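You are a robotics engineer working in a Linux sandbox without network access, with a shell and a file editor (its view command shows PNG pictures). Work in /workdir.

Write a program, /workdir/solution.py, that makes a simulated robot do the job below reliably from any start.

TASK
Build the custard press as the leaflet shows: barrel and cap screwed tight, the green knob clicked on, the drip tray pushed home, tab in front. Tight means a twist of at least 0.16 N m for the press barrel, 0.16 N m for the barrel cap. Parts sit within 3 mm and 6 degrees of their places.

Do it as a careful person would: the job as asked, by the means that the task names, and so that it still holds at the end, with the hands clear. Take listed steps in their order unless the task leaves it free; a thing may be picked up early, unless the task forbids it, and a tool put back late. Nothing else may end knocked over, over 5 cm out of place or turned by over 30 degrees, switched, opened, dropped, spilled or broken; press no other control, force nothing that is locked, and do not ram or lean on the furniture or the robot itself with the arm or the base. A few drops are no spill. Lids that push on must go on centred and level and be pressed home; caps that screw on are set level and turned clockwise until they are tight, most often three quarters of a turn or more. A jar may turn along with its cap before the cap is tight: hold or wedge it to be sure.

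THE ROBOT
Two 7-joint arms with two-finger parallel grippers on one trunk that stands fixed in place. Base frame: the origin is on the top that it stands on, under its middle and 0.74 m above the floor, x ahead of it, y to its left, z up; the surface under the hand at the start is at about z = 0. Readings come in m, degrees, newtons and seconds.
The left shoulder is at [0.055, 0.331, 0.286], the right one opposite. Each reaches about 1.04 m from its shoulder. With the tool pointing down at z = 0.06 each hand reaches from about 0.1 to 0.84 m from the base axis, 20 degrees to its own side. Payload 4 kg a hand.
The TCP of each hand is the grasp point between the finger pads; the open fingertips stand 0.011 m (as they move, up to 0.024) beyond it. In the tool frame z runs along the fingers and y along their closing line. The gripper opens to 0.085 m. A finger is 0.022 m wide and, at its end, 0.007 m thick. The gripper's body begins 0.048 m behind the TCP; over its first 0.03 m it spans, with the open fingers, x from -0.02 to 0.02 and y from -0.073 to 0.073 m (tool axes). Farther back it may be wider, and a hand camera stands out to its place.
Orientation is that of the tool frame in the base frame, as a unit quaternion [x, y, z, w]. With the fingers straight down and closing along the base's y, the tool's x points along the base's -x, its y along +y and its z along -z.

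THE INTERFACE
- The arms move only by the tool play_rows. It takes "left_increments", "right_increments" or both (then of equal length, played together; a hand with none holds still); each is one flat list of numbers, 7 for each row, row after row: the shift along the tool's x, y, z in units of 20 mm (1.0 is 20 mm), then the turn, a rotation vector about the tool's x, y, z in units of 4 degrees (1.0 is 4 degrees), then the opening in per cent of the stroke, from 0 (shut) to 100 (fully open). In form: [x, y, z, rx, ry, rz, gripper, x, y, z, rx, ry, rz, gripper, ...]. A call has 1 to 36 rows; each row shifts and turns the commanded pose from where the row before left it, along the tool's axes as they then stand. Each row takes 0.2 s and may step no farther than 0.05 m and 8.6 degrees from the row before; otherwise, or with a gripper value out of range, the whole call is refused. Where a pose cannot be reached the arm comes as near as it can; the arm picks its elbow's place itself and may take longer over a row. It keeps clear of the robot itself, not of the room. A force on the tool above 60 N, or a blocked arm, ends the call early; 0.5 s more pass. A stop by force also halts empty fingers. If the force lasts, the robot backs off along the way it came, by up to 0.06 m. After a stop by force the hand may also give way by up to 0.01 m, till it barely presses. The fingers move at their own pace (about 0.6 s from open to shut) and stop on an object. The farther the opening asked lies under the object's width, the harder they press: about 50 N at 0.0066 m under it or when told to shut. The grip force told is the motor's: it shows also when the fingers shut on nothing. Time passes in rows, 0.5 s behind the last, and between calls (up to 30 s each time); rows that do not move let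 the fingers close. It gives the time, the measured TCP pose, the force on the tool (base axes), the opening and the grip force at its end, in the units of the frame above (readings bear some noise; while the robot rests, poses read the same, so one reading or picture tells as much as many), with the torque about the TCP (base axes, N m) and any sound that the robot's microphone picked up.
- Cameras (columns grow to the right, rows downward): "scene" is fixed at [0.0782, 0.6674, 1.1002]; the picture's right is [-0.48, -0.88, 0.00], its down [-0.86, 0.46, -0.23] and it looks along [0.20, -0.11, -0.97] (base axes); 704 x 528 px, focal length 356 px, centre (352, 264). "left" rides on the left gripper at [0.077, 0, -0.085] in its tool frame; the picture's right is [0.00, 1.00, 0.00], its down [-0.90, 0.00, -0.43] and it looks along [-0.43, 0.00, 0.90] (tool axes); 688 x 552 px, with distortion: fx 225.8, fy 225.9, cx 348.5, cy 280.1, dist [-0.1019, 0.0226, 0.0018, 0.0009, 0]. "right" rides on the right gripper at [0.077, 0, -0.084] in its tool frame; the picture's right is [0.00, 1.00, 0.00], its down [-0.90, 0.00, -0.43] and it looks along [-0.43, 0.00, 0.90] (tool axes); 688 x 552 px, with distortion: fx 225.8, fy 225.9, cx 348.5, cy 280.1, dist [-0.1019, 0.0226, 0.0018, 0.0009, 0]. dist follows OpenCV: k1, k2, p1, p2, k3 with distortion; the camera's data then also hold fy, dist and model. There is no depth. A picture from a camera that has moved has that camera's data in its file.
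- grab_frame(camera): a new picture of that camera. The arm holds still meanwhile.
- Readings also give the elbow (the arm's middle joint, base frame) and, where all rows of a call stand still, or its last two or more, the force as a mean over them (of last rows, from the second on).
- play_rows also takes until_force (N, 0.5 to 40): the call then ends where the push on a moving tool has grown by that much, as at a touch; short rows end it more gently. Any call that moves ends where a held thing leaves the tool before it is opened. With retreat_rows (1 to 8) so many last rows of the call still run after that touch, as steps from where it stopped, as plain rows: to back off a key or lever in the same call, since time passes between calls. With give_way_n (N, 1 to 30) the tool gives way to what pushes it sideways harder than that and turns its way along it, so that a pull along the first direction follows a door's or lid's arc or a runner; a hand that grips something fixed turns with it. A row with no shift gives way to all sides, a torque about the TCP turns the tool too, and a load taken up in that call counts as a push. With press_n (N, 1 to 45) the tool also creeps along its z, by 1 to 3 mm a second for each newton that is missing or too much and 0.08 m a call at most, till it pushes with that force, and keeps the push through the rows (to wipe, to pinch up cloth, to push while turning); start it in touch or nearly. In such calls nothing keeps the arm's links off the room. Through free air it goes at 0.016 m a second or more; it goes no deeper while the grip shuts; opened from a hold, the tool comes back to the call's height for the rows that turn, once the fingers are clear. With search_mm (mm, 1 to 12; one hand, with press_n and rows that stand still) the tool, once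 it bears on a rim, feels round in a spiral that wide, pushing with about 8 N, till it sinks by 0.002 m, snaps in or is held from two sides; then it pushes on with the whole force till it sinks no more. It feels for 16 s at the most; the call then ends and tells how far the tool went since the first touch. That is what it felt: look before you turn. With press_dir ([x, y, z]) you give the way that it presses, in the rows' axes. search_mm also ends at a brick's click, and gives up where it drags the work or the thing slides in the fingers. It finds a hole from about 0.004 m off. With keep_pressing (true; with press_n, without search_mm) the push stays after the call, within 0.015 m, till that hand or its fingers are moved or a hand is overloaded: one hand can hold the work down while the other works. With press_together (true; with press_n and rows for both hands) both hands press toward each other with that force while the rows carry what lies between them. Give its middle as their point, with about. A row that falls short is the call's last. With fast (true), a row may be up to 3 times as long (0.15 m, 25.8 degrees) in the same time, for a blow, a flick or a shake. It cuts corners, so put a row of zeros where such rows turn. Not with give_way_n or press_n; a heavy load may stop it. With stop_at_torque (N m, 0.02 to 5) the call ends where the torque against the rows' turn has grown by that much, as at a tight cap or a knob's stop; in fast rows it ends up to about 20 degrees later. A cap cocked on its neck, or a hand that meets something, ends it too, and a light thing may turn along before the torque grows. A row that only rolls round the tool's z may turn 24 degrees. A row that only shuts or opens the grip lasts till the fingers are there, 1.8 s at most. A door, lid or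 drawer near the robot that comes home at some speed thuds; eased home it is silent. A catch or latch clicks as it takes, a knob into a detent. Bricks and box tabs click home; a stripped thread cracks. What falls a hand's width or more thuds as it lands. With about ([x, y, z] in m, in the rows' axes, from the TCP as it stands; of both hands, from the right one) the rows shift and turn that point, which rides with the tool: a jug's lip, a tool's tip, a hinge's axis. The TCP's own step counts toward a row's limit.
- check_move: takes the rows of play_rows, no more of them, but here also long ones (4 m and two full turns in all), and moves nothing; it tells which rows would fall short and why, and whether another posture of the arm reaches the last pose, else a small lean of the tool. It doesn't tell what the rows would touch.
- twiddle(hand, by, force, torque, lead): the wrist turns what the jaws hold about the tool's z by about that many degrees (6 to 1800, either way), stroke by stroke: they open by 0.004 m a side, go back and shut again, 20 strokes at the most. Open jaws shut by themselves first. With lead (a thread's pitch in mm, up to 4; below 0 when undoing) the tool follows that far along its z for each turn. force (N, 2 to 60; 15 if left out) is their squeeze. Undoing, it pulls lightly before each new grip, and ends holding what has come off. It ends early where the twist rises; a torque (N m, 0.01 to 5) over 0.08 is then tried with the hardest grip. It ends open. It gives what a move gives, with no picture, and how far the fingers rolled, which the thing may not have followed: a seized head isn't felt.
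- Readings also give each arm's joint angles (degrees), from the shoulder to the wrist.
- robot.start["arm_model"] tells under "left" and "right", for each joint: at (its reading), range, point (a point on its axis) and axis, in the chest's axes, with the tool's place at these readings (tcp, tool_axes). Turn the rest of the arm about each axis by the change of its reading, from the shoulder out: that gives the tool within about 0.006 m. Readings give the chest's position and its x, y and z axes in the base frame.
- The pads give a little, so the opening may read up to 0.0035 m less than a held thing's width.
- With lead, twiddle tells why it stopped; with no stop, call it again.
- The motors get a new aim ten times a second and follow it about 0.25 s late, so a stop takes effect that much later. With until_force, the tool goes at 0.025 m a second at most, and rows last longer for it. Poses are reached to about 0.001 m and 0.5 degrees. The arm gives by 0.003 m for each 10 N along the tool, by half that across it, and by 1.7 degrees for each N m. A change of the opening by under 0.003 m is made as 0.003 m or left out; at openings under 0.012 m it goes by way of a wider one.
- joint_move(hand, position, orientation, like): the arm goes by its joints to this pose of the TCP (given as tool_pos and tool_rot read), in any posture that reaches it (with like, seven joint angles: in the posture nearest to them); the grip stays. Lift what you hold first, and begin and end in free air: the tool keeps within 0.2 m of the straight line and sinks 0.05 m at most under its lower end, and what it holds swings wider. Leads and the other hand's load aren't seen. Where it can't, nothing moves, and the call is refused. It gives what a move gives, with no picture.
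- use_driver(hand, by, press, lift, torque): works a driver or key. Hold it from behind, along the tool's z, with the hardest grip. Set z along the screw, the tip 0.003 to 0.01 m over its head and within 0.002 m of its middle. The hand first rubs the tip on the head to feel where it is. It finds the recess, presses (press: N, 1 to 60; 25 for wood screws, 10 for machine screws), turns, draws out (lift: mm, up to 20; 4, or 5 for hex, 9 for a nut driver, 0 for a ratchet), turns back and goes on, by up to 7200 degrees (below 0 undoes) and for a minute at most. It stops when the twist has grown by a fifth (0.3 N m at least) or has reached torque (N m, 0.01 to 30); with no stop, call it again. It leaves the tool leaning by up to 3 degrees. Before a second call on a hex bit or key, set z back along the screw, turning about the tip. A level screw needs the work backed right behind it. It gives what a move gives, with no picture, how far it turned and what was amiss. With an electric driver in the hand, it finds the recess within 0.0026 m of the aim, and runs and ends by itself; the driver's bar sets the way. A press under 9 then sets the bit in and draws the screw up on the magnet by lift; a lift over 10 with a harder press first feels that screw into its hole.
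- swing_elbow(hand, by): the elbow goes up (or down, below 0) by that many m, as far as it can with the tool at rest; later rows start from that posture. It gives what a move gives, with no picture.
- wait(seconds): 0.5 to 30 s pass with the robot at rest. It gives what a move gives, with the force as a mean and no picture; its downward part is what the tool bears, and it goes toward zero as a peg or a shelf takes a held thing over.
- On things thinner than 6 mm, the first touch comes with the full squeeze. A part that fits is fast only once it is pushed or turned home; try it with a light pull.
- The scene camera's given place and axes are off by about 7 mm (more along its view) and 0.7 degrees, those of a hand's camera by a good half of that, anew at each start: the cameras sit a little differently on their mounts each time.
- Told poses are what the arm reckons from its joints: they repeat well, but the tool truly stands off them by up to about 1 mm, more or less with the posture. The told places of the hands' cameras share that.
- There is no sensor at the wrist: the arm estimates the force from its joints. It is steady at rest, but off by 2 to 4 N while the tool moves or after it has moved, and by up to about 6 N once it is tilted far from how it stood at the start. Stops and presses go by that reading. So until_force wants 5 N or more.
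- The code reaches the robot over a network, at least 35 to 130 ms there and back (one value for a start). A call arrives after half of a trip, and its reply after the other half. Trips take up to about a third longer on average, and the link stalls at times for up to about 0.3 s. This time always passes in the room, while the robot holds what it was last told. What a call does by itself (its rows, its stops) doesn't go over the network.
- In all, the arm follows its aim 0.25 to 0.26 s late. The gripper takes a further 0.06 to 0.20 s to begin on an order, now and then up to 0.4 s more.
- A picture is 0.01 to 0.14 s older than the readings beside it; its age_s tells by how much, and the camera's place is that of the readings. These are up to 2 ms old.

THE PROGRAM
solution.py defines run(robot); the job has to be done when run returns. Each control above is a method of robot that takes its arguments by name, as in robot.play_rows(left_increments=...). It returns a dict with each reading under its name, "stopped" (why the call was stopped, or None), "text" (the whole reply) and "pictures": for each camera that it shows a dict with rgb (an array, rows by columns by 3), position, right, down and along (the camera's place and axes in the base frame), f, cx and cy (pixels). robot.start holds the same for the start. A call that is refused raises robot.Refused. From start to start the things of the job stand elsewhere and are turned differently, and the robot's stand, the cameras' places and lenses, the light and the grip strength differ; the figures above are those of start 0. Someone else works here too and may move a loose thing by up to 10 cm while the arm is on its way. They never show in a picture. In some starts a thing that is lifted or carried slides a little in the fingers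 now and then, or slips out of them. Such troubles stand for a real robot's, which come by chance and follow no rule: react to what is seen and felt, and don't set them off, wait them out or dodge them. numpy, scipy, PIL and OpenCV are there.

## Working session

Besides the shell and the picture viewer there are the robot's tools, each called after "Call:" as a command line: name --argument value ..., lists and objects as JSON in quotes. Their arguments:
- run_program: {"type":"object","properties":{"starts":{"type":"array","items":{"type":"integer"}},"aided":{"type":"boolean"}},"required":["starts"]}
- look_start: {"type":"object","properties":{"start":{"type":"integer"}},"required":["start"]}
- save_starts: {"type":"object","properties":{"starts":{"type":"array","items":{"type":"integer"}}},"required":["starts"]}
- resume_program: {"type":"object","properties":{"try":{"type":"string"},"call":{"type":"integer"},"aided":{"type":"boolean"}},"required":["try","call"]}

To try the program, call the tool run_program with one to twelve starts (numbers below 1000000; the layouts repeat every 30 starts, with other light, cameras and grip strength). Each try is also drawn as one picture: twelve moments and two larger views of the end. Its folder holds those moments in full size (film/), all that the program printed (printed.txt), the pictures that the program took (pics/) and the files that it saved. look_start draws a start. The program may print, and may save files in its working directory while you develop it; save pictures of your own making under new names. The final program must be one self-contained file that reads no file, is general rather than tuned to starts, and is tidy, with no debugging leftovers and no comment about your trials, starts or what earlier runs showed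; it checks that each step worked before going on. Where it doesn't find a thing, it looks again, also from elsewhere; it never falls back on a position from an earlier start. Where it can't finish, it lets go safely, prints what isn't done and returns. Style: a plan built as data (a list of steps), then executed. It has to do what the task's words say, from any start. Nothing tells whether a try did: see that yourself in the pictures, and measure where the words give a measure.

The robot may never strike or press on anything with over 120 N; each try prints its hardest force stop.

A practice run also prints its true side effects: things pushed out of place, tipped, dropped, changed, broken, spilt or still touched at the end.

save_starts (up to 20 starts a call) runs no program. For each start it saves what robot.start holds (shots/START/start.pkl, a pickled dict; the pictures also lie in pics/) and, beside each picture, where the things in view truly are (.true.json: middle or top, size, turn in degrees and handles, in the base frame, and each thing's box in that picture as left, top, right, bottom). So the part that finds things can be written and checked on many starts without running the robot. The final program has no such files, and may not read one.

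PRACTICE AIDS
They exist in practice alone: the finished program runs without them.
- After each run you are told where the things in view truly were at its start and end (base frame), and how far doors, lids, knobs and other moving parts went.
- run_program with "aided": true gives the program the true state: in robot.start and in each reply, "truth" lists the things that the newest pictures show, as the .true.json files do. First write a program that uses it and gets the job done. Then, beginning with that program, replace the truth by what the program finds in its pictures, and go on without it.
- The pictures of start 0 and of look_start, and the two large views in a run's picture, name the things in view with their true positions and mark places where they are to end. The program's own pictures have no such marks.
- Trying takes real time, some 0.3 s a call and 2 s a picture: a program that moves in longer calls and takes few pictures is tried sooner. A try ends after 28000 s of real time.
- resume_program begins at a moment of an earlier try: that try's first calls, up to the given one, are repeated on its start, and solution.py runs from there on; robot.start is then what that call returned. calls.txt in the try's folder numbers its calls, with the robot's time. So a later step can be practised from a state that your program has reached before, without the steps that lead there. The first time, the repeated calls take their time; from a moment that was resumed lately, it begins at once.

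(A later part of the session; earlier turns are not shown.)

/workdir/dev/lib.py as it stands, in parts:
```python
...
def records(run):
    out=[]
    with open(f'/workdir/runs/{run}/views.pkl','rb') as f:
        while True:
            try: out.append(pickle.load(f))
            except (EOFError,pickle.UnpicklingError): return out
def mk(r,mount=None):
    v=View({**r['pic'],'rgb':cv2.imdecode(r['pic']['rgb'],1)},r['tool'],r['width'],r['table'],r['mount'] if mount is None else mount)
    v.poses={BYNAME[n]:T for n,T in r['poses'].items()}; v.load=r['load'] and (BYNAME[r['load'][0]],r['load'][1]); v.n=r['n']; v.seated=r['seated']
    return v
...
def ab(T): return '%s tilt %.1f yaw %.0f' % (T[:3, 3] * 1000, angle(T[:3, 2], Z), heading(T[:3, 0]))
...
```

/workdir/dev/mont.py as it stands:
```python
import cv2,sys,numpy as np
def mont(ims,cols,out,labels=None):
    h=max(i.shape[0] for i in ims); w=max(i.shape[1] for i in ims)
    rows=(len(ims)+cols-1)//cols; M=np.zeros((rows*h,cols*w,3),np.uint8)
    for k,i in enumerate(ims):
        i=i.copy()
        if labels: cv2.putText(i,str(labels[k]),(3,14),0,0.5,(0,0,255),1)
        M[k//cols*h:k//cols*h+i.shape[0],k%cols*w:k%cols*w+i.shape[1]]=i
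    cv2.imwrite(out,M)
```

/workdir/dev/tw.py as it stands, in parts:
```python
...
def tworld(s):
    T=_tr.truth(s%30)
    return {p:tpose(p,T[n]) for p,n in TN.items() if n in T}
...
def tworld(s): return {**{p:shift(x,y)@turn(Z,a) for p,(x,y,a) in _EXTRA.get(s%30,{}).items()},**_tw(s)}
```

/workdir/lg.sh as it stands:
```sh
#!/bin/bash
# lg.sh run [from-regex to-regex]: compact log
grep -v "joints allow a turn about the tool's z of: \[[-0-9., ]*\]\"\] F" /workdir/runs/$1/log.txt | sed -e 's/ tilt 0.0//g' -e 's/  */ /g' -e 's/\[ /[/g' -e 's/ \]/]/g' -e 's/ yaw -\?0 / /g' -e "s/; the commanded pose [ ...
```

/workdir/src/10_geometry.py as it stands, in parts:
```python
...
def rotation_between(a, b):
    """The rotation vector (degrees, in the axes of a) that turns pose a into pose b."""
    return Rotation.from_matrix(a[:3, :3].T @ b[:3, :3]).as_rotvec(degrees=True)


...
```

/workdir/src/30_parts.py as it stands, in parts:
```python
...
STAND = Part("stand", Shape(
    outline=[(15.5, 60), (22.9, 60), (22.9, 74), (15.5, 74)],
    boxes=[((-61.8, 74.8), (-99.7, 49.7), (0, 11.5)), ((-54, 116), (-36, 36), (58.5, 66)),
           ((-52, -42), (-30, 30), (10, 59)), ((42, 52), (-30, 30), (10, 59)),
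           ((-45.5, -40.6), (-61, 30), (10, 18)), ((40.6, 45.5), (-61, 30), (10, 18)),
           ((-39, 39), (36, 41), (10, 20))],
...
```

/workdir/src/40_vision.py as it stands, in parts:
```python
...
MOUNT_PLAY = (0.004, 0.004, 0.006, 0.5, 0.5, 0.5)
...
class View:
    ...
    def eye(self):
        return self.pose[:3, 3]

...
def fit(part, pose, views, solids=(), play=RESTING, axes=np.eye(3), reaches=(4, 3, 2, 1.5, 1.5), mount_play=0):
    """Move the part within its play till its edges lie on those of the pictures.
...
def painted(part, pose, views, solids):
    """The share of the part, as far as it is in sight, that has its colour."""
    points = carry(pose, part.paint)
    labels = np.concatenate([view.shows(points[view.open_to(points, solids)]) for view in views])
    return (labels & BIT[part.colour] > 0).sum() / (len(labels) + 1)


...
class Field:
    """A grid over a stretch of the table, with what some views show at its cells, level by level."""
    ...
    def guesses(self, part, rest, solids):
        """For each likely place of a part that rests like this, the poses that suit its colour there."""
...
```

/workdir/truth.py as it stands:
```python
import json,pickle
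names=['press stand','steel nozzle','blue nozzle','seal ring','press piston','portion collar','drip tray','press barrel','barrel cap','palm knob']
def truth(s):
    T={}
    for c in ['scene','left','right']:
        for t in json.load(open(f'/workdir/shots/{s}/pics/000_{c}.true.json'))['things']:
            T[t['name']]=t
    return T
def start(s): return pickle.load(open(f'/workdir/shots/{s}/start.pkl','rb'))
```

```bash
cd /workdir && sed -n 291,520p src/70_worker.py; cat src/80_plan.py; cat dev/trace.py dev/lib.py dev/ed.py dev/mv.py
```

```text
        if self.load:
            part, held = self.load
            self.load, self.poses[part] = None, self.arm.pose @ held
            self.arm.set_opening(min(STROKE, self.arm.width + 0.013))
            self.move([self.arm.aim @ shift(z=-HOVER)], step=0.012)

    def set_down(self, poses):
        """Put the load on the table, at the handiest of these poses."""
        part, held = self.load
        cost, target = self.planner.placing(part, inv(held), self.arm.width, on_table(poses))
        if not np.isfinite(cost):
            raise Trouble(f"there is no place to put the {part.name} down")
        self.go(self.tool_for(shift(z=0.03) @ target))
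        with contextlib.suppress(Trouble):
            self.inspect(self.look())
        self.move([self.tool_for(shift(z=0.02) @ target)], step=0.005)
        if self.feel(self.tool_for(shift(z=0.004) @ target)):
            self.feel(self.tool_for(shift(z=0 if part is RING else -0.003) @ target), step=0.001)
        self.release()
        self.poses[part] = target

    # Fitting. A step's points are in the stand's frame.

    def place(self, point):
        return self.poses[STAND] @ frame(np.multiply(point, MM))

    def goal(self, step):
        first, last = self.place(step.way[0]), self.place(step.way[-1])
        return Goal([last], frame(first[:3, 3] - last[:3, 3]), step.steepest)

    def fetch(self, step):
        """Take the part in a grip that it can be fitted with, by way of a free spot if need be."""
        for _ in range(4):
            direct = self.planner.transfer(step.part, self.poses[step.part], self.goal(step))
            stopover = None if direct and (direct.cost < 9 or step.part is RING) else self.planner.stopover(step.part, self.goal(step))
            if direct and not (stopover and stopover.cost + 3 < direct.cost):
                return self.pick(step.part, direct)
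            if not stopover:
                break
            self.pick(step.part, stopover)
            self.set_down([stopover.target])
            self.find(step.part)
        raise Trouble(f"there is no way to take the {step.part.name}")

    def aligned(self, point, spin, within):
        """Look whether the load is where it should be at this point over the stand, both as they now are."""
        view = self.look()
        self.inspect(view)
        if self.in_sight(STAND, view) > 0.15 and not self.confirm(STAND, [view]):
            self.move([shift(z=0.03) @ self.arm.aim], step=0.01)
            self.find(STAND)
            return False
        distance, turned = apart(self.load[0], view.tool @ self.load[1], self.place(point) @ spin)
        return distance < within and turned < 4

    def line_up(self, step):
        """Bring the load along its way till just before the end; gives its turn about its own axis."""
        for _ in range(4):
            part, held = self.load
            cost, target = self.planner.placing(part, inv(held), self.arm.width, self.goal(step))
            if not np.isfinite(cost):
                raise Trouble(f"the {part.name} cannot be fitted in this grip")
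            spin = inv(self.place(step.way[-1])) @ target
            self.go(self.tool_for(self.place(step.way[0]) @ spin))
            if self.aligned(step.way[0], spin, 0.012):
                self.move([self.tool_for(self.place(point) @ spin) for point in step.way[:-1]], step=0.008)
                if self.aligned(step.way[-2], spin, 0.005):
                    self.settle(self.tool_for(self.place(step.way[-2]) @ spin))
                    return spin
                if norm((self.arm.pose @ self.load[1] - self.place(step.way[-2]))[:3, 3]) < 0.02:
                    self.back_out(step, spin)
        raise Trouble(f"the {step.part.name} does not come to lie in line")

    def back_out(self, step, spin):
        self.move([self.tool_for(self.place(point) @ spin) for point in step.way[-2::-1]], step=0.008)

    def insert(self, step):
        """Lower the load into its place. A rigid round part that bears on a rim feels round for the hole."""
        spin = self.line_up(step)
        end = self.place(step.way[-1])
        self.feel(self.tool_for(end @ spin))
        for attempt in range(3):
            left = (self.arm.pose @ self.load[1])[2, 3] - end[2, 3]
            if left < (0.004 if step.part is TRAY else 0.006):
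                return
            if attempt == 2 or step.part in (TRAY, RING):
                break
            self.arm.press(8, 5, search_mm=4)
            self.mind_load()
            left = (self.arm.pose @ self.load[1])[2, 3] - end[2, 3]
            if left > 0.006:
                self.feel(shift(z=-left) @ self.arm.aim)
        self.move([shift(z=max(0, step.way[-2][2] - step.way[-1][2]) * MM - left) @ self.arm.aim], step=0.005)
        self.back_out(step, spin)
        raise Trouble(f"the {step.part.name} does not go in")

    def let_go(self, step):
        self.release()

    def centre_ring(self, step):
        """Pinch the ring and the nozzle's flange together from two sides, so that it drops round the boss."""
        self.release()
        tools = np.array([self.place(step.seat) @ pointing_down((0, 0, fingertip(0.047) - 0.006), yaw)
                          for yaw in range(0, 360, 15)])
        costs = np.minimum(self.planner.rate(tools, 0.07, RING), 100)
        first = np.argmin(costs + np.roll(costs, -6))
        for i in (first, (first + 6) % len(tools)):
            if costs[i] < 100:
                self.arm.opening = 0.07
                self.go(shift(z=0.03) @ tools[i])
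                if self.feel(tools[i], step=0.004, force=9):
                    self.settle(tools[i])
                    self.arm.set_opening(0.0455)
                    self.arm.set_opening(0.06)
                self.move([shift(z=0.03) @ tools[i]], step=0.012)

    def push_home(self, step):
        """Push the tray back by its tab with the shut fingers."""
        self.release()
        pads, forward = hand_spheres(0.0)[0], self.poses[STAND][:3, 1]
        tab = self.place(step.seat) @ shift(0, -0.0438, 0.02)
        pushes = []
        for yaw, lean in itertools.product((90, 270, 0, 180), (0, 15, 30, 45)):
            tool = tab @ turn(X, lean) @ pointing_down((0, 0, 0), yaw) @ shift(z=-fingertip(0))
            centres = carry(tool, pads[:, :3]) - tab[:3, 3]
            pushes.append(frame(-forward * (centres @ forward + pads[:, 3])[centres[:, 2] < 0.018].max()) @ tool)
        back = frame(forward * ((self.poses[TRAY] - self.place(step.seat))[:3, 3] @ forward - 0.012))
        costs = self.planner.rate(back @ np.array(pushes), 0.0, TRAY) + self.planner.rate(np.array(pushes), 0.0, TRAY)
        costs += 4 * (np.arange(len(pushes)) >= 8) + 0.8 * (np.arange(len(pushes)) % 4)
        if not np.isfinite(costs.min()):
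            raise Trouble("there is no room to push the tray")
        push = inv(self.poses[STAND]) @ pushes[costs.argmin()]
        self.arm.opening = 0.0
        self.go(shift(z=0.05) @ back @ self.poses[STAND] @ push)
        view = self.look()
        if self.in_sight(STAND, view) > 0.15 and not self.confirm(STAND, [view]):
            raise Trouble("the stand is not where it was")
        push = self.poses[STAND] @ push
        if self.feel(back @ push, step=0.005, force=9) and self.feel(frame(-0.005 * forward) @ push, step=0.004):
            self.feel(frame(0.001 * forward) @ push, step=0.001)
        clear = frame(-0.015 * forward) @ self.arm.aim
        self.move([clear, shift(z=HOVER) @ clear], step=0.01)

    def screw_tight(self, step):
        """Turn the part clockwise till the twist rises, and try it once more in a new grip."""
        if self.load and (angle(self.arm.pose[:3, 2], -Z) > 2 or norm(self.load[1][:2, 3]) > 0.002):
            self.release()
        if not self.load:
            pose = self.poses[step.part] = shift(z=self.poses[step.part][2, 3]) @ self.place((0, 0, 0))
            transfer = self.planner.transfer(step.part, pose, Goal([pose], shift(z=HOVER), 0))
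            if not transfer:
                raise Trouble(f"there is no room to turn the {step.part.name}")
            self.grasp(step.part, transfer)
        self.load, self.poses[step.part] = None, self.place(step.seat)
        stops = 0
        for _ in range(6):
            stopped = self.arm.twiddle(by=1200, force=30, torque=0.3, lead=2)
            stops = stops + 1 if "torque" in stopped else 0
            if stops == 2 or stopped and not stops:
                break
        self.move([self.arm.aim @ shift(z=-HOVER)], step=0.012)
        if stops < 2:
            raise Trouble(f"the {step.part.name} does not get tight")

    def click_on(self, step):
        """Press the knob till it is heard to snap: in the grip first, then from above with the shut fingers."""
        for force in (20, 34):
            if self.load and "snap" not in self.link.heard:
                self.arm.press(force, 10)
        self.release()
        if "snap" not in self.link.heard:
            top = self.place(step.seat) @ shift(z=0.034)
            tools = np.array([top @ pointing_down((0, 0, fingertip(0)), yaw) for yaw in range(0, 360, 30)])
            tool = tools[self.planner.rate(tools, 0.0, KNOB).argmin()]
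            self.arm.opening = 0.0
            self.go(shift(z=0.03) @ tool)
            self.feel(shift(z=-0.004) @ tool)
            self.arm.press(45, 15)
            self.move([shift(z=HOVER) @ self.arm.aim], step=0.012)
        if "snap" not in self.link.heard:
            raise Trouble("the knob did not click")

    def check(self, step):
        """See from two sides that the part sits in its place."""
        part = step.part
        views = self.observe(carry(self.place(step.seat), part.shape.middle), part, distance=0.2)
        if not self.confirm(STAND, views):
            self.find(STAND)
        seat = self.place(step.seat)
        sighting = self.unless_askew(part, fit(part, seat, views, self.solids(part), LEVEL), [seat], views)
        distance, turned = apart(part, seat, sighting.pose)
        if sighting.quality < FAIR or distance > 2.5 * MM or turned > 5:
            raise Trouble(f"the {part.name} is not in its place")
        self.seated[part], self.poses[part] = frame(np.multiply(step.seat, MM)), seat

    def assemble(self, step):
        """One attempt at a step, from whatever state an earlier attempt has left."""
        part = step.part
        self.seated.pop(part, None)
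        self.find(part, hints=[self.place(step.seat), self.place(step.way[-1])])
        distance, turned = min(apart(part, self.poses[part], self.place(point))
                               for point in np.linspace(step.way[-1], step.seat, 20))
        if distance > step.catch[0] * MM or turned > step.catch[1]:
            self.link.heard = ""
            self.fetch(step)
            self.insert(step)
        step.finish(self, step)
        self.check(step)

    def recover(self):
        """After trouble: back off, and put down what is still held."""
        self.arm.aim = self.arm.pose
        if self.load:
            part = self.load[0]
            with contextlib.suppress(Trouble):
                self.arm.follow([shift(z=0.03) @ self.arm.aim], step=0.005)
                if self.holding():
                    spots = [frame(spot) for spot in self.planner.free_spots(part, self.arm.aim[:3, 3])]
                    return self.set_down([self.origin] + spots * (part is not RING))
            self.load, self.lost[part] = None, self.arm.pose[:3, 3] * [1, 1, 0]
            self.poses.pop(part, None)
        self.arm.set_opening(min(STROKE, self.arm.width + 0.013))
        self.arm.follow([self.arm.aim @ shift(z=-HOVER)], step=0.012)

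    def withdraw(self):
        """Leave with the hand open, high above the table and away from the press."""
        self.arm.opening = STROKE
        poses = [self.arm.unpolar((bearing, 0.25, 0.38, 0, 0, 0)) for bearing in (-40, 85)]
        centre = self.poses.get(STAND, np.eye(4))[:3, 3]
        self.go(max(poses, key=lambda pose: norm(pose[:3, 3] - centre)))
# ----------------------------------------------------------------------------
# The plan, in the leaflet's order
# ----------------------------------------------------------------------------

# Points are those of a part's underside, in mm in the stand's frame: from the neck's axis on the
# table, x toward the spare hole and y toward the back. A part is carried along its way by sight and
# feels down the last stretch; finish then brings it to its seat. Steepest is the most that the hand
# may lean at that. A part found within catch (mm, degrees) of its place only needs finishing.
Step = namedtuple("Step", "text part way seat finish steepest catch", defaults=(Assembler.let_go, 25, (2.5, 5)))


def down(x, entry, end):
    return [(x, 0, entry + 30), (x, 0, entry + 5), (x, 0, end)]


PLAN = [
    Step("drip tray pushed home", TRAY, [(0, -94, 50), (0, -90, 27), (0, -62, 25), (0, -62, 11.5)], (0, -5, 11.5),
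         Assembler.push_home, steepest=45, catch=(4, 4)),
    Step("steel nozzle in the neck", STEEL_NOZZLE, down(0, 74, 51), (0, 0, 49), steepest=65),
    Step("blue nozzle in the spare hole", BLUE_NOZZLE, down(86, 66, 43), (86, 0, 41), steepest=65),
    Step("seal ring on the nozzle", RING, down(0, 85, 85.7), (0, 0, 82), Assembler.centre_ring, 35, catch=(10, 25)),
    Step("barrel screwed tight", BARREL, down(0, 88, 70.5), (0, 0, 66.5), Assembler.screw_tight, catch=(5, 5)),
    Step("piston in the barrel", PISTON, down(0, 161.5, 85.5), (0, 0, 88)),
    Step("cap screwed tight", CAP, down(0, 208, 155), (0, 0, 152), Assembler.screw_tight, catch=(5, 5)),
    Step("collar on the rod", COLLAR, down(0, 212, 167.5), (0, 0, 170)),
    Step("knob clicked on", KNOB, down(0, 212, 197), (0, 0, 198), Assembler.click_on, catch=(5, 5)),
]
ATTEMPTS = 6


def persist(worker, action, *arguments):
    """Try an action till it works, clearing up after each failure; tells whether it did."""
    for _ in range(ATTEMPTS):
        try:
            action(*arguments)
            return True
        except (Trouble, worker.link.robot.Refused) as trouble:
            print(f"Trouble: {trouble}.")
            worker.recover()
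    return False


def run(robot):
    worker, done = Assembler(robot), []
    if persist(worker, worker.park_other_arm) and persist(worker, worker.take_stock):
        done = list(itertools.takewhile(lambda step: persist(worker, worker.assemble, step), PLAN))
    persist(worker, worker.withdraw)
    left = [step.text for step in PLAN[len(done):]]
    print("Not done: " + "; ".join(left) + "." if left else "The custard press is built.")
# dev tracing: wraps methods, logs to log.txt, dumps view meta
import resource, os, time, pickle, functools
np.set_printoptions(precision=1, suppress=True, linewidth=200)
cv2.setNumThreads(1)
_F = open('log.txt', 'w', buffering=1); _S = dict(n=0, d=0, w=None, pics=0, last=None)
def _log(*a):
    w = _S['w']; print('[%d p%d %.0fs c%.0f]' % (_S['n'], _S['pics'], w.link.readings['time'] if w else 0, time.process_time()), ' ' * _S['d'], *a, file=_F)
def _rel(T):
    w = _S['w']; U = inv(w.poses[STAND]) @ T if STAND in w.poses else T
    return '%s tilt %.1f' % (U[:3, 3] * 1000, angle(U[:3, 2], Z))
def _ab(p, T): return '%s tilt %.1f yaw %.0f' % (T[:3, 3] * 1000, angle(T[:3, 2], Z), heading(T[:3, 0]))
def _wrap(cls, name, after=None, before=None, quiet=False):
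    f = getattr(cls, name)
    @functools.wraps(f)
    def g(self, *a, **k):
        if isinstance(self, Worker): _S['w'] = self
        tag = ' '.join(x.name if isinstance(x, Part) else x.part.name if hasattr(x, 'way') else '' for x in a).strip()
        pre = before(self, *a, **k) if before else None
        if not quiet: _log(name, tag); _S['d'] += 1
        try: r = f(self, *a, **k)
        except Trouble as e:
            if not quiet or after: _log('!!', name, e)
            raise
        finally:
            if not quiet: _S['d'] -= 1
        if after:
            t = after(self, r, pre, *a, **k)
            if t: _log(name, tag, '->', t)
        return r
    setattr(cls, name, g)
_call = Link.call
def _counted(self, control, **k):
    _S['n'] += 1; r = _call(self, control, **k)
    if control != 'grab_frame':
        t = [l for l in r['text'].split('\n') if l and not l.startswith(('left_', 'right_', 'chest', 'time', 'left joints'))]
        if t: _log('  .', control, {a: b for a, b in k.items() if 'incr' not in a and a != 'press_dir'}, t, 'F', np.array(r['left_ft_force']))
    return r
Link.call = _counted
_fit = fit
_FITS = []
def fit(part, *a, **k):
    r = _fit(part, *a, **k); _FITS.append((part, r)); del _FITS[:-60]; return r
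_meta = open('views.pkl', 'wb')
def _look(s, v, pre):
    _S['pics'] += 1
    pickle.dump(dict(n=_S['n'], pic={**s.link.readings['pictures']['left'], 'rgb': cv2.imencode('.png', v.rgb)[1]}, tool=v.tool, width=v.width, table=v.table, mount=s.mount,
                     poses={p.name: T for p, T in s.poses.items()}, seated=[p.name for p in s.seated], load=s.load and (s.load[0].name, s.load[1]), truth=s.link.readings.get('truth')), _meta); _meta.flush()
_wrap(Worker, 'look', _look, quiet=True)
for n in ('take_stock', 'survey', 'find'): _wrap(Worker, n)
for n in ('assemble', 'pick', 'set_down', 'push_home', 'centre_ring', 'screw_tight', 'click_on', 'recover'): _wrap(Assembler, n)
_wrap(Worker, 'calibrate', lambda s, r, p, st, v: 'q %.2f mount %s %s stand %s' % (st.quality, s.mount[:3, 3] * 1000, rotation_between(np.eye(4), s.mount) * 10, _ab(STAND, st.pose)), quiet=True)
_wrap(Worker, 'sightings', lambda s, r, p, part, f: ' | '.join('%.2f %s' % (x.quality, _ab(part, x.pose)) for x in r[:2]) + ' next ' + str([round(float(x.quality), 2) for x in r[2:5]]), quiet=True)
_wrap(Worker, 'locate', lambda s, r, p, part, *a: '%s %s' % (r, _ab(part, s.poses[part]) if r else ''), quiet=True)
_wrap(Worker, 'confirm', lambda s, r, p, part, v, **k: '%s q %.2f moved %s' % (r, max(_FITS[-1][1].quality, 0), (s.poses[part] - p)[:2, 3] * 1000) if not r or _FITS[-1][1].quality < 0.5 or norm((s.poses[part] - p)[:2, 3]) > 0.0009 else None, lambda s, part, v, **k: s.poses[part], quiet=True)
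_TN = {'stand':'press stand','piston':'press piston','collar':'portion collar','barrel':'press barrel','knob':'palm knob'}
def _true(part):
    t = _S['w'].link.readings.get('truth') or []
    t = t.get('things', []) if isinstance(t, dict) else t
    return next((x for x in t if x['name'] == _TN.get(part.name, part.name)), None)
def _insp(s, r, p, v):
    part = s.load[0]; T = s.load[1]; t = _true(part)
    d = '%s p%.1f' % ((carry(T, part.shape.middle) - carry(p, part.shape.middle)) * 1000, rotation_between(np.eye(4), T @ inv(p))[1])
    err = '' if not t else 'ERR %s tilt %s' % ((carry(T, part.shape.middle) - carry(inv(v.tool), t['centre'])) * 1000, t['tilt'])
    return 'q %s took %s at %s %s' % (' '.join('%.2f' % x[1].quality for x in _FITS[:2]), d, _rel(v.tool @ T), err)
def _pre(s, v): _FITS.clear(); return s.load[1]
_wrap(Assembler, 'inspect', _insp, _pre, quiet=True)
_wrap(Assembler, 'grasp', lambda s, r, p, part, t: 'cost %.1f lean %.0f/%.0f w %.1f held %s' % (t.cost, angle(t.pick[:3, 2], -Z), angle(t.grip.pose[:3, 2], -Z), s.arm.width * 1000, s.load[1][:3, 3] * 1000), quiet=True)
_wrap(Assembler, 'insert', lambda s, r, p, st: _rel(s.arm.pose @ s.load[1]))
_wrap(Arm, 'press', lambda s, r, p, *a, **k: _rel(s.pose @ _S['w'].load[1]) if _S['w'].load else None, quiet=True)
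_chk = Assembler.check
def _check(s, step):
    try: _chk(s, step)
    finally: _log('check', step.part.name, *['q %.2f %s' % (x.quality, _rel(x.pose)) for _, x in _FITS[-2:]], 'MB', resource.getrusage(0).ru_maxrss // 1024)
Assembler.check = _check
import sys,pickle,glob,time,os; sys.path.insert(0,'/workdir/dev'); os.environ['OMP_NUM_THREADS']=os.environ['OPENBLAS_NUM_THREADS']='1'
from mont import mont
for f in sorted(glob.glob('/workdir/src/[1-8]*.py')): exec(compile(open(f).read(),f,'exec'))
exec(open('/workdir/dev/tw.py').read())
cv2.setNumThreads(1)
np.set_printoptions(precision=1,suppress=True,linewidth=170)
BYNAME={p.name:p for p in TN}
def records(run):
    out=[]
    with open(f'/workdir/runs/{run}/views.pkl','rb') as f:
        while True:
            try: out.append(pickle.load(f))
            except (EOFError,pickle.UnpicklingError): return out
def mk(r,mount=None):
    v=View({**r['pic'],'rgb':cv2.imdecode(r['pic']['rgb'],1)},r['tool'],r['width'],r['table'],r['mount'] if mount is None else mount)
    v.poses={BYNAME[n]:T for n,T in r['poses'].items()}; v.load=r['load'] and (BYNAME[r['load'][0]],r['load'][1]); v.n=r['n']; v.seated=r['seated']
    return v
def load(run,idx=None):
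    R=records(run); m=R[-1]['mount']
    return [mk(R[i],m) for i in (range(len(R)) if idx is None else idx)]
def ab(T): return '%s tilt %.1f yaw %.0f' % (T[:3, 3] * 1000, angle(T[:3, 2], Z), heading(T[:3, 0]))
PAL=dict(table=(60,90,60),cream=(230,220,150),grey=(170,170,190),paper=(255,255,255),black=(40,40,90),wood=(150,100,50),red=(255,0,0),orange=(255,150,0),green=(0,255,0),blue=(0,80,255))
def labimg(v):
    im=np.zeros(v.rgb.shape,np.uint8); im[v.labels>0]=(120,0,120)
    for n,c in PAL.items(): im[v.labels&BIT[n]>0]=c[::-1]
    im[v.labels==0]=v.rgb[v.labels==0][:,::-1]//2+20
    return im
def overlay(v,items,zoom=1,crop=None,solids=()):
    lo,hi=np.array([0,0]),np.array(v.rgb.shape[1::-1]); U=[np.zeros((0,2))]
    for p,T in items: U.append(v.marks(p.shape,T,[(q.shape,W) for q,W in items if q is not p]+list(solids))[1])
    U=np.vstack(U)
    if isinstance(crop,tuple): lo,hi=np.array(crop[:2]),np.array(crop[2:])
    elif crop and len(U): lo=np.maximum(U.min(0)-crop,0).astype(int); hi=(U.max(0)+crop).astype(int)
    im=cv2.resize(v.rgb[lo[1]:hi[1],lo[0]:hi[0],::-1],None,fx=zoom,fy=zoom,interpolation=cv2.INTER_CUBIC)
    for u in (U-lo+0.5)*zoom-0.5: cv2.circle(im,tuple(np.round(u).astype(int)),1 if zoom>1 else 0,(255,0,255),-1)
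    return im
def known(v): return list(v.poses.items())+([(v.load[0],v.tool@v.load[1])] if v.load else [])
def sub(p,*pairs):
    p='/workdir/'+p; s=open(p).read()
    for a,b in zip(pairs[::2],pairs[1::2]):
        assert s.count(a)==1,(p,a,s.count(a)); s=s.replace(a,b)
    open(p,'w').write(s)
def cut(p,a,b,new):
    p='/workdir/'+p; s=open(p).read(); assert s.count(a)==1,(a,s.count(a)); i=s.index(a); j=s.index(b,i) if b else len(s); open(p,'w').write(s[:i]+new+s[j:])
V,A,PL,W,PN,PT,TR='src/40_vision.py','src/50_arm.py','src/60_planner.py','src/70_worker.py','src/80_plan.py','src/30_parts.py','dev/trace.py'
# mv.py run:pic,pic ... [-s scale] [-r] [-l] [-z zoom]
exec(open('/workdir/dev/lib.py').read())
a=sys.argv[1:]; zoom=1; sc=1; crop=None; raw='-r' in a; lab='-l' in a; a=[x for x in a if x not in('-r','-l')]; cy=330
if '-y' in a: i=a.index('-y'); cy=int(a[i+1]); del a[i:i+2]
if '-z' in a: i=a.index('-z'); zoom=int(a[i+1]); crop=(344-344//zoom,cy-276//zoom,344+344//zoom,cy+276//zoom); del a[i:i+2]
if '-s' in a: i=a.index('-s'); sc=float(a[i+1]); del a[i:i+2]
ims,labs=[],[]
for x in a:
    run,p=x.split(':'); idx=[int(k)-1 for k in p.split(',')]
    for i,v in zip(idx,load(run,idx)):
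        im=labimg(v) if lab else overlay(v,[] if raw else known(v),zoom,crop)
        ims.append(cv2.resize(im,None,fx=sc,fy=sc,interpolation=cv2.INTER_AREA)); labs.append(f'{run[4:]} p{i+1}')
mont(ims,min(len(ims),4 if sc<0.8 and len(ims)>6 else 2 if len(ims)<5 else 3),'/workdir/v/a.png',labs)
```

```bash
cd /workdir; cat dev/tw.py dev/sv.py; ls runs; ls runs/022_start18; ./lg.sh 022_start18 | head -70
```

```text
import sys; sys.path.insert(0,'/workdir')
import truth as _tr
TN={STAND:'press stand',STEEL_NOZZLE:'steel nozzle',BLUE_NOZZLE:'blue nozzle',RING:'seal ring',PISTON:'press piston',COLLAR:'portion collar',TRAY:'drip tray',BARREL:'press barrel',CAP:'barrel cap',KNOB:'palm knob',HOLDER:'nozzle holder',LEAFLET:'custard press leaflet'}
def tpose(part,t):
    c=np.array(t['centre']); P=frame(c)@turn(Z,t['yaw'])
    if t['tilt']>20: P=P@turn(Y,t['tilt'])
    off={STAND:(0.027,-0.025,0.037),TRAY:(0,-0.0015,0.018),LEAFLET:(0,0,0.133)}.get(part,(0,0,t['size'][2]/2))
    return P@frame(-np.array(off))
def tworld(s):
    T=_tr.truth(s%30)
    return {p:tpose(p,T[n]) for p,n in TN.items() if n in T}
_EXTRA={0:{LEAFLET:(0.613,0.549,-90)},1:{LEAFLET:(0.579,0.413,-91)},14:{LEAFLET:(0.55,0.362,-94)},25:{LEAFLET:(0.633,0.6,-90)},28:{LEAFLET:(0.512,0.666,-91)},12:{LEAFLET:(0.574,0.598,-90)},21:{STEEL_NOZZLE:(0.063,0.451,0)}}
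_tw=tworld
def tworld(s): return {**{p:shift(x,y)@turn(Z,a) for p,(x,y,a) in _EXTRA.get(s%30,{}).items()},**_tw(s)}
# sv.py run pic... [-z zoom] : pictures (1-based as in log p#) with the believed poses drawn
exec(open('/workdir/dev/lib.py').read())
a=sys.argv[1:]; zoom=1; crop=None; raw='-r' in a; lab='-l' in a; a=[x for x in a if x not in('-r','-l')]
if '-z' in a: i=a.index('-z'); zoom=int(a[i+1]); crop=(344-344//zoom,330-276//zoom,344+344//zoom,330+276//zoom); del a[i:i+2]
idx=[int(x)-1 for x in a[1:]]; V=load(a[0],idx)
mont([labimg(v) if lab else overlay(v,[] if raw else known(v),zoom,crop) for v in V],min(len(V),2 if len(V)<5 else 3),'/workdir/v/a.png',[f'p{i+1} call {v.n}' for i,v in zip(idx,V)])
003_start3
004_start25
005_start3
006_start4
007_start12
008_start14
008_start2
009_start2
010_start12
010_start13
011_start13
012_start13
013_start13
014_start13
015_start13
016_start13
017_start13
018_start0
018_start16
018_start19
018_start25
018_start28
018_start31
018_start35
018_start44
018_start48
018_start51
018_start57
018_start7
019_start0
019_start3
020_start0
020_start3
021_start0
021_start3
022_start14
022_start18
022_start21
022_start26
022_start7
022_start9
calls.txt
film
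film.png
log.txt
pics
printed.txt
solution.py
views.pkl
[1 p0 4s] take_stock 
[1 p0 4s] survey 
[21 p10 29s] calibrate -> q 0.76 mount [1.3 -2.3 13.2] [0.4 -0.1 -4.1] stand [399.3 182.9 0.] yaw -149
[21 p10 29s] sightings leaflet -> 0.56 [663. 79.8 0.] yaw -136 | 0.03 [96.3 140.1 0.] yaw 64
[21 p10 29s] sightings ring holder -> 0.76 [362.6 470. 0.] yaw 13 | 0.08 [-82.5 -230.3 0.] yaw 60
[29 p14 60s] sightings stand -> 0.20 [362.1 162.3 0.] yaw -149
[29 p14 60s] locate stand -> False 
[29 p14 60s] !! take_stock the stand is not where it was
[29 p14 60s] recover 
[31 p14 66s] take_stock 
[31 p14 66s] survey 
[51 p24 91s] calibrate -> q 0.75 mount [1.8 -2.1 13.] [0.7 -1.2 -4.8] stand [398.9 183.1 0.] yaw -149
[51 p24 91s] sightings leaflet -> 0.63 [662.2 79. 0.] yaw -136 | 0.13 [601.8 -303.6 0.] yaw -136
[51 p24 91s] sightings ring holder -> 0.75 [362. 469.7 0.] yaw -167 | 0.07 [-81.1 -226.8 0.] yaw -121
[59 p28 120s] sightings stand -> 0.19 [357.1 160.1 0.] yaw -149
[59 p28 120s] locate stand -> False 
[59 p28 120s] !! take_stock the stand is not where it was
[59 p28 120s] recover 
[61 p28 125s] take_stock 
[61 p28 125s] survey 
[81 p38 150s] calibrate -> q 0.76 mount [1.8 -1.5 12.9] [1.2 -1.6 -5.9] stand [399.8 183.3 0.] yaw -149
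[81 p38 150s] sightings leaflet -> 0.62 [664.6 79.3 0.] yaw -137 | 0.16 [602.4 -304.1 0.] yaw -136
[81 p38 150s] sightings ring holder -> 0.76 [362.7 470.3 0.] yaw -167 | 0.07 [-77.3 -222.2 0.] yaw -119
[89 p42 178s] sightings stand -> 0.38 [397.2 183.4 0.] yaw -149
[89 p42 178s] locate stand -> True [397.2 183.4 0.] yaw -149
[89 p42 178s] calibrate -> q 0.64 mount [-0.8 -3.8 11.7] [-3. 3. -5.3] stand [399.4 183.2 0.] yaw -149
[89 p42 178s] sightings seal ring -> 0.69 [362.9 470.4 43.] | 0.19 [-10.8 -183.8 0.]
[89 p42 178s] sightings blue nozzle -> 0.53 [625.4 297.5 0.] | 0.28 [653.7 280.7 6.8] tilt 58.0 yaw 149
[89 p42 178s] sightings knob -> 0.66 [560.5 257.1 0.] | 0.42 [582.6 261.5 10.8] tilt 64.0 yaw -168
[89 p42 178s] sightings barrel cap -> 0.71 [496.3 310.3 0.] | 0.30 [497. 309.7 17.8] tilt 180.0 yaw -180
[89 p42 178s] sightings collar -> 0.58 [135.6 166.8 0.] | 0.25 [135.5 157.1 11.8] tilt 90.0 yaw 92
[89 p42 178s] sightings drip tray -> 0.56 [219.7 287.4 0.] yaw -152 | 0.03 [72.5 79.1 0.] yaw -100
[89 p42 178s] sightings barrel -> 0.48 [86.9 71.7 0.] | 0.18 [85. 77. 95.] tilt 180.0 yaw -180
[89 p42 178s] find barrel
[91 p42 208s] . play_rows {} ['left hand out of reach, approached as far as the arm can: row 3 (row 3: joint 1 at its end (1 is at the shoulder); short by 0.009 m and 6.0 degrees)'] F [0.2 -0.2 -0.4]
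[91 p42 208s] !! find the arm fell short
[91 p42 208s] !! take_stock the arm fell short
[91 p42 208s] recover 
[93 p42 211s] take_stock 
[93 p42 211s] survey 
[113 p52 240s] calibrate -> q 0.75 mount [1.9 -2.5 12.9] [0.1 -0.8 -4.5] stand [398.8 182.8 0.] yaw -149
[113 p52 240s] sightings leaflet -> 0.65 [662. 79. 0.] yaw -136 | 0.01 [127.7 -252.7 0.] yaw -112
[113 p52 240s] sightings ring holder -> 0.76 [362.1 469.6 0.] yaw 13 | 0.06 [-81.8 -227. 0.] yaw -121
[121 p56 268s] sightings stand -> 0.25 [388.6 178.4 0.] yaw -149
[121 p56 268s] locate stand -> False 
[121 p56 268s] !! take_stock the stand is not where it was
[121 p56 268s] recover 
[123 p56 273s] take_stock 
[123 p56 273s] survey 
[143 p66 298s] calibrate -> q 0.76 mount [1.5 -1.6 13.] [1.2 -1.1 -5.3] stand [399.6 183.2 0.] yaw -149
[143 p66 298s] sightings leaflet -> 0.59 [663.7 79.8 0.] yaw -136 | 0.02 [98.9 141.4 0.] yaw 64
[143 p66 298s] sightings ring holder -> 0.75 [362.6 470.2 0.] yaw 13 | 0.07 [-80. -227. 0.] yaw -120
[151 p70 323s] sightings stand -> 0.50 [399.1 185.2 0.] yaw -149
[151 p70 323s] locate stand -> True [399.1 185.2 0.] yaw -149
[151 p70 323s] calibrate -> q 0.64 mount [-0.7 -4.3 11.6] [-3.6 2.9 -4.3] stand [399.3 183.2 0.] yaw -149
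[151 p70 323s] sightings seal ring -> 0.66 [363.2 470. 43.] | 0.20 [-13.2 -179.8 0.]
[151 p70 323s] sightings blue nozzle -> 0.54 [625.2 297.1 0.] | 0.28 [652.7 280.7 6.8] tilt 58.0 yaw 150
[151 p70 323s] sightings knob -> 0.65 [560.4 256.5 0.] | 0.41 [582.2 261.6 10.8] tilt 64.0 yaw -166
[151 p70 323s] sightings barrel cap -> 0.72 [496. 309.7 0.] | 0.72 [496. 309.7 0.]
[151 p70 323s] sightings collar -> 0.58 [135.5 167. 0.] | 0.25 [134.4 177.3 11.8] tilt 90.0 yaw -91
[151 p70 323s] sightings drip tray -> 0.56 [219.6 287.5 0.] yaw -151 | 0.56 [219.6 287.5 0.] yaw -151
[151 p70 323s] sightings barrel -> 0.49 [87. 72. 0.] | 0.21 [87.2 77.7 95.] tilt 180.0 yaw -180
[151 p70 323s] find barrel
[153 p70 349s] . play_rows {} ['left hand out of reach, approached as far as the arm can: row 3 (row 3: joint 1 at its end (1 is at the shoulder); short by 0.012 m and 7.0 degrees)'] F [0.2 0.6 0.2]
[153 p70 349s] !! find the arm fell short
[153 p70 349s] !! take_stock the arm fell short
[153 p70 349s] recover 
[155 p70 352s] take_stock 
[155 p70 352s] survey 
[175 p80 381s] calibrate -> q 0.77 mount [1.8 -2.2 13.2] [0.4 -0.9 -4.6] stand [398.7 183.1 0.] yaw -149
```

View /workdir/start0/pics/000_scene.png

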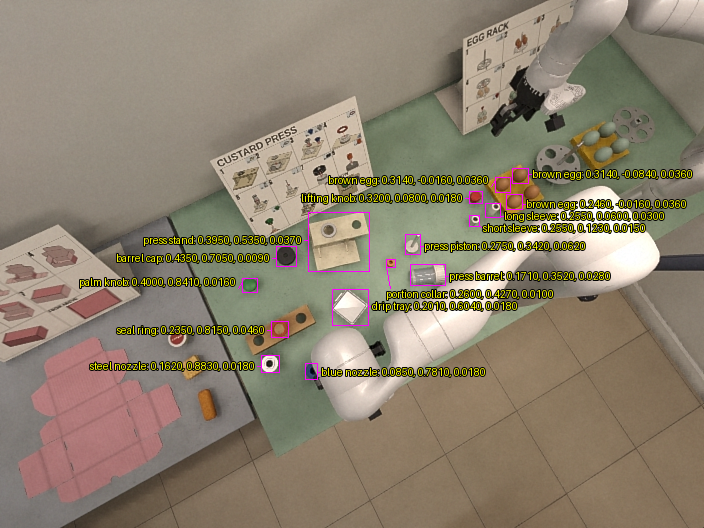

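```bash
cd /workdir && python dev/mv.py 022_start18:11,12,13,14 && python - <<'E'
exec(open('/workdir/dev/lib.py').read())
for p,T in tworld(18).items(): print(p.name, ab(T))
E
```

```text
stand [401.  183.5   0. ] tilt 0.0 yaw -149
steel nozzle [420.4 554.8   6.7] tilt 59.0 yaw -56
blue nozzle [628. 297.   0.] tilt 0.0 yaw 172
seal ring [365. 471.  43.] tilt 0.0 yaw 13
piston [ 99. -33.   0.] tilt 0.0 yaw -29
collar [137. 168.   0.] tilt 0.0 yaw 47
drip tray [221.7 288.7   0. ] tilt 0.0 yaw -152
barrel [88.  73.   0.5] tilt 0.0 yaw 76
barrel cap [498. 310.   0.] tilt 0.0 yaw 59
knob [563. 256.   0.] tilt 0.0 yaw 115
ring holder [365. 471.   0.] tilt 0.0 yaw -167
leaflet [665.  79.   0.] tilt 0.0 yaw -137
```

View /workdir/v/a.png

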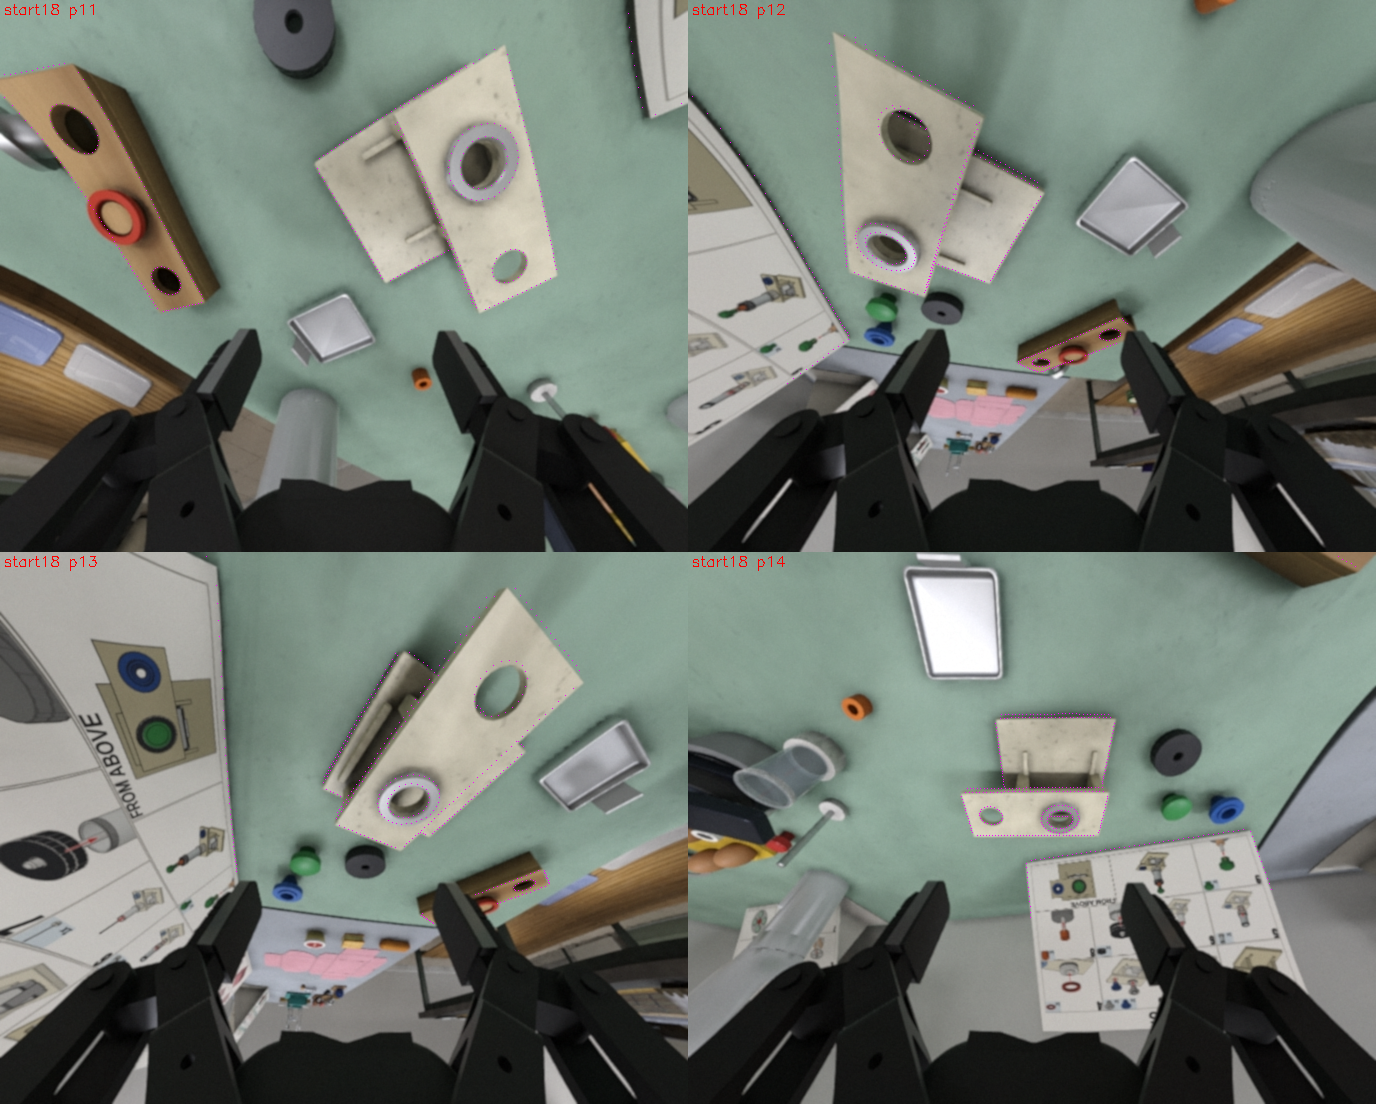

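```bash
cd /workdir && cat > dev/t1.py <<'E'
exec(open('/workdir/dev/lib.py').read())
R=records('022_start18'); V=[mk(R[i],R[10]['mount']) for i in range(14)]
P=V[10].poses[STAND]
sv,cl=V[:10],V[10:]
def show(t,s): print(t,'%.2f'%s.quality,ab(s.pose),s.mount[:3,3]*1000,rotation_between(np.eye(4),s.mount)*10)
show('close',fit(STAND,P,cl))
for v in cl: show(' one',fit(STAND,P,[v])); print(painted(STAND,P,[v],[]))
show('close+m',fit(STAND,P,cl,mount_play=MOUNT_PLAY))
show('all+m',fit(STAND,P,cl+sv,mount_play=MOUNT_PLAY))
show('sv+m',fit(STAND,P,sv,mount_play=MOUNT_PLAY))
F=Field(cl,P[:2,3]-0.18,P[:2,3]+0.18)
for g in itertools.islice(F.guesses(STAND,np.eye(4),[]),3):
    print(len(g),[ab(x) for x in g[:4]])
E
python dev/t1.py; python dev/mv.py 022_start18:11,12,13,14 -l -s 0.7
```

```text
close 0.39 [399.  182.8   0. ] tilt 0.0 yaw -149 [ 1.3 -2.3 13.2] [ 0.4 -0.1 -4.1]
 one 0.76 [398.9 182.7   0. ] tilt 0.0 yaw -149 [ 1.3 -2.3 13.2] [ 0.4 -0.1 -4.1]
0.8271604938271605
 one 0.66 [399.7 184.9   0. ] tilt 0.0 yaw -149 [ 1.3 -2.3 13.2] [ 0.4 -0.1 -4.1]
0.7283950617283951
 one 0.65 [399.7 185.1   0. ] tilt 0.0 yaw -149 [ 1.3 -2.3 13.2] [ 0.4 -0.1 -4.1]
0.7901234567901234
 one 0.70 [400.2 182.3   0. ] tilt 0.0 yaw -149 [ 1.3 -2.3 13.2] [ 0.4 -0.1 -4.1]
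0.8518518518518519
close+m 0.65 [400.  183.6   0. ] tilt 0.0 yaw -149 [ 0.1 -3.5 12.4] [-0.6  0.5 -4.6]
all+m 0.69 [399.8 183.3   0. ] tilt 0.0 yaw -149 [ 0.2 -4.4 12.6] [-2.5  1.  -4.5]
sv+m 0.76 [399.2 182.9   0. ] tilt 0.0 yaw -149 [ 1.4 -2.3 13.2] [ 0.6 -0.2 -4.2]
87 ['[371.3 190.9   0. ] tilt 0.0 yaw 0', '[375.3 190.9   0. ] tilt 0.0 yaw 4', '[367.3 194.9   0. ] tilt 0.0 yaw 8', '[359.3 202.9   0. ] tilt 0.0 yaw 12']
```

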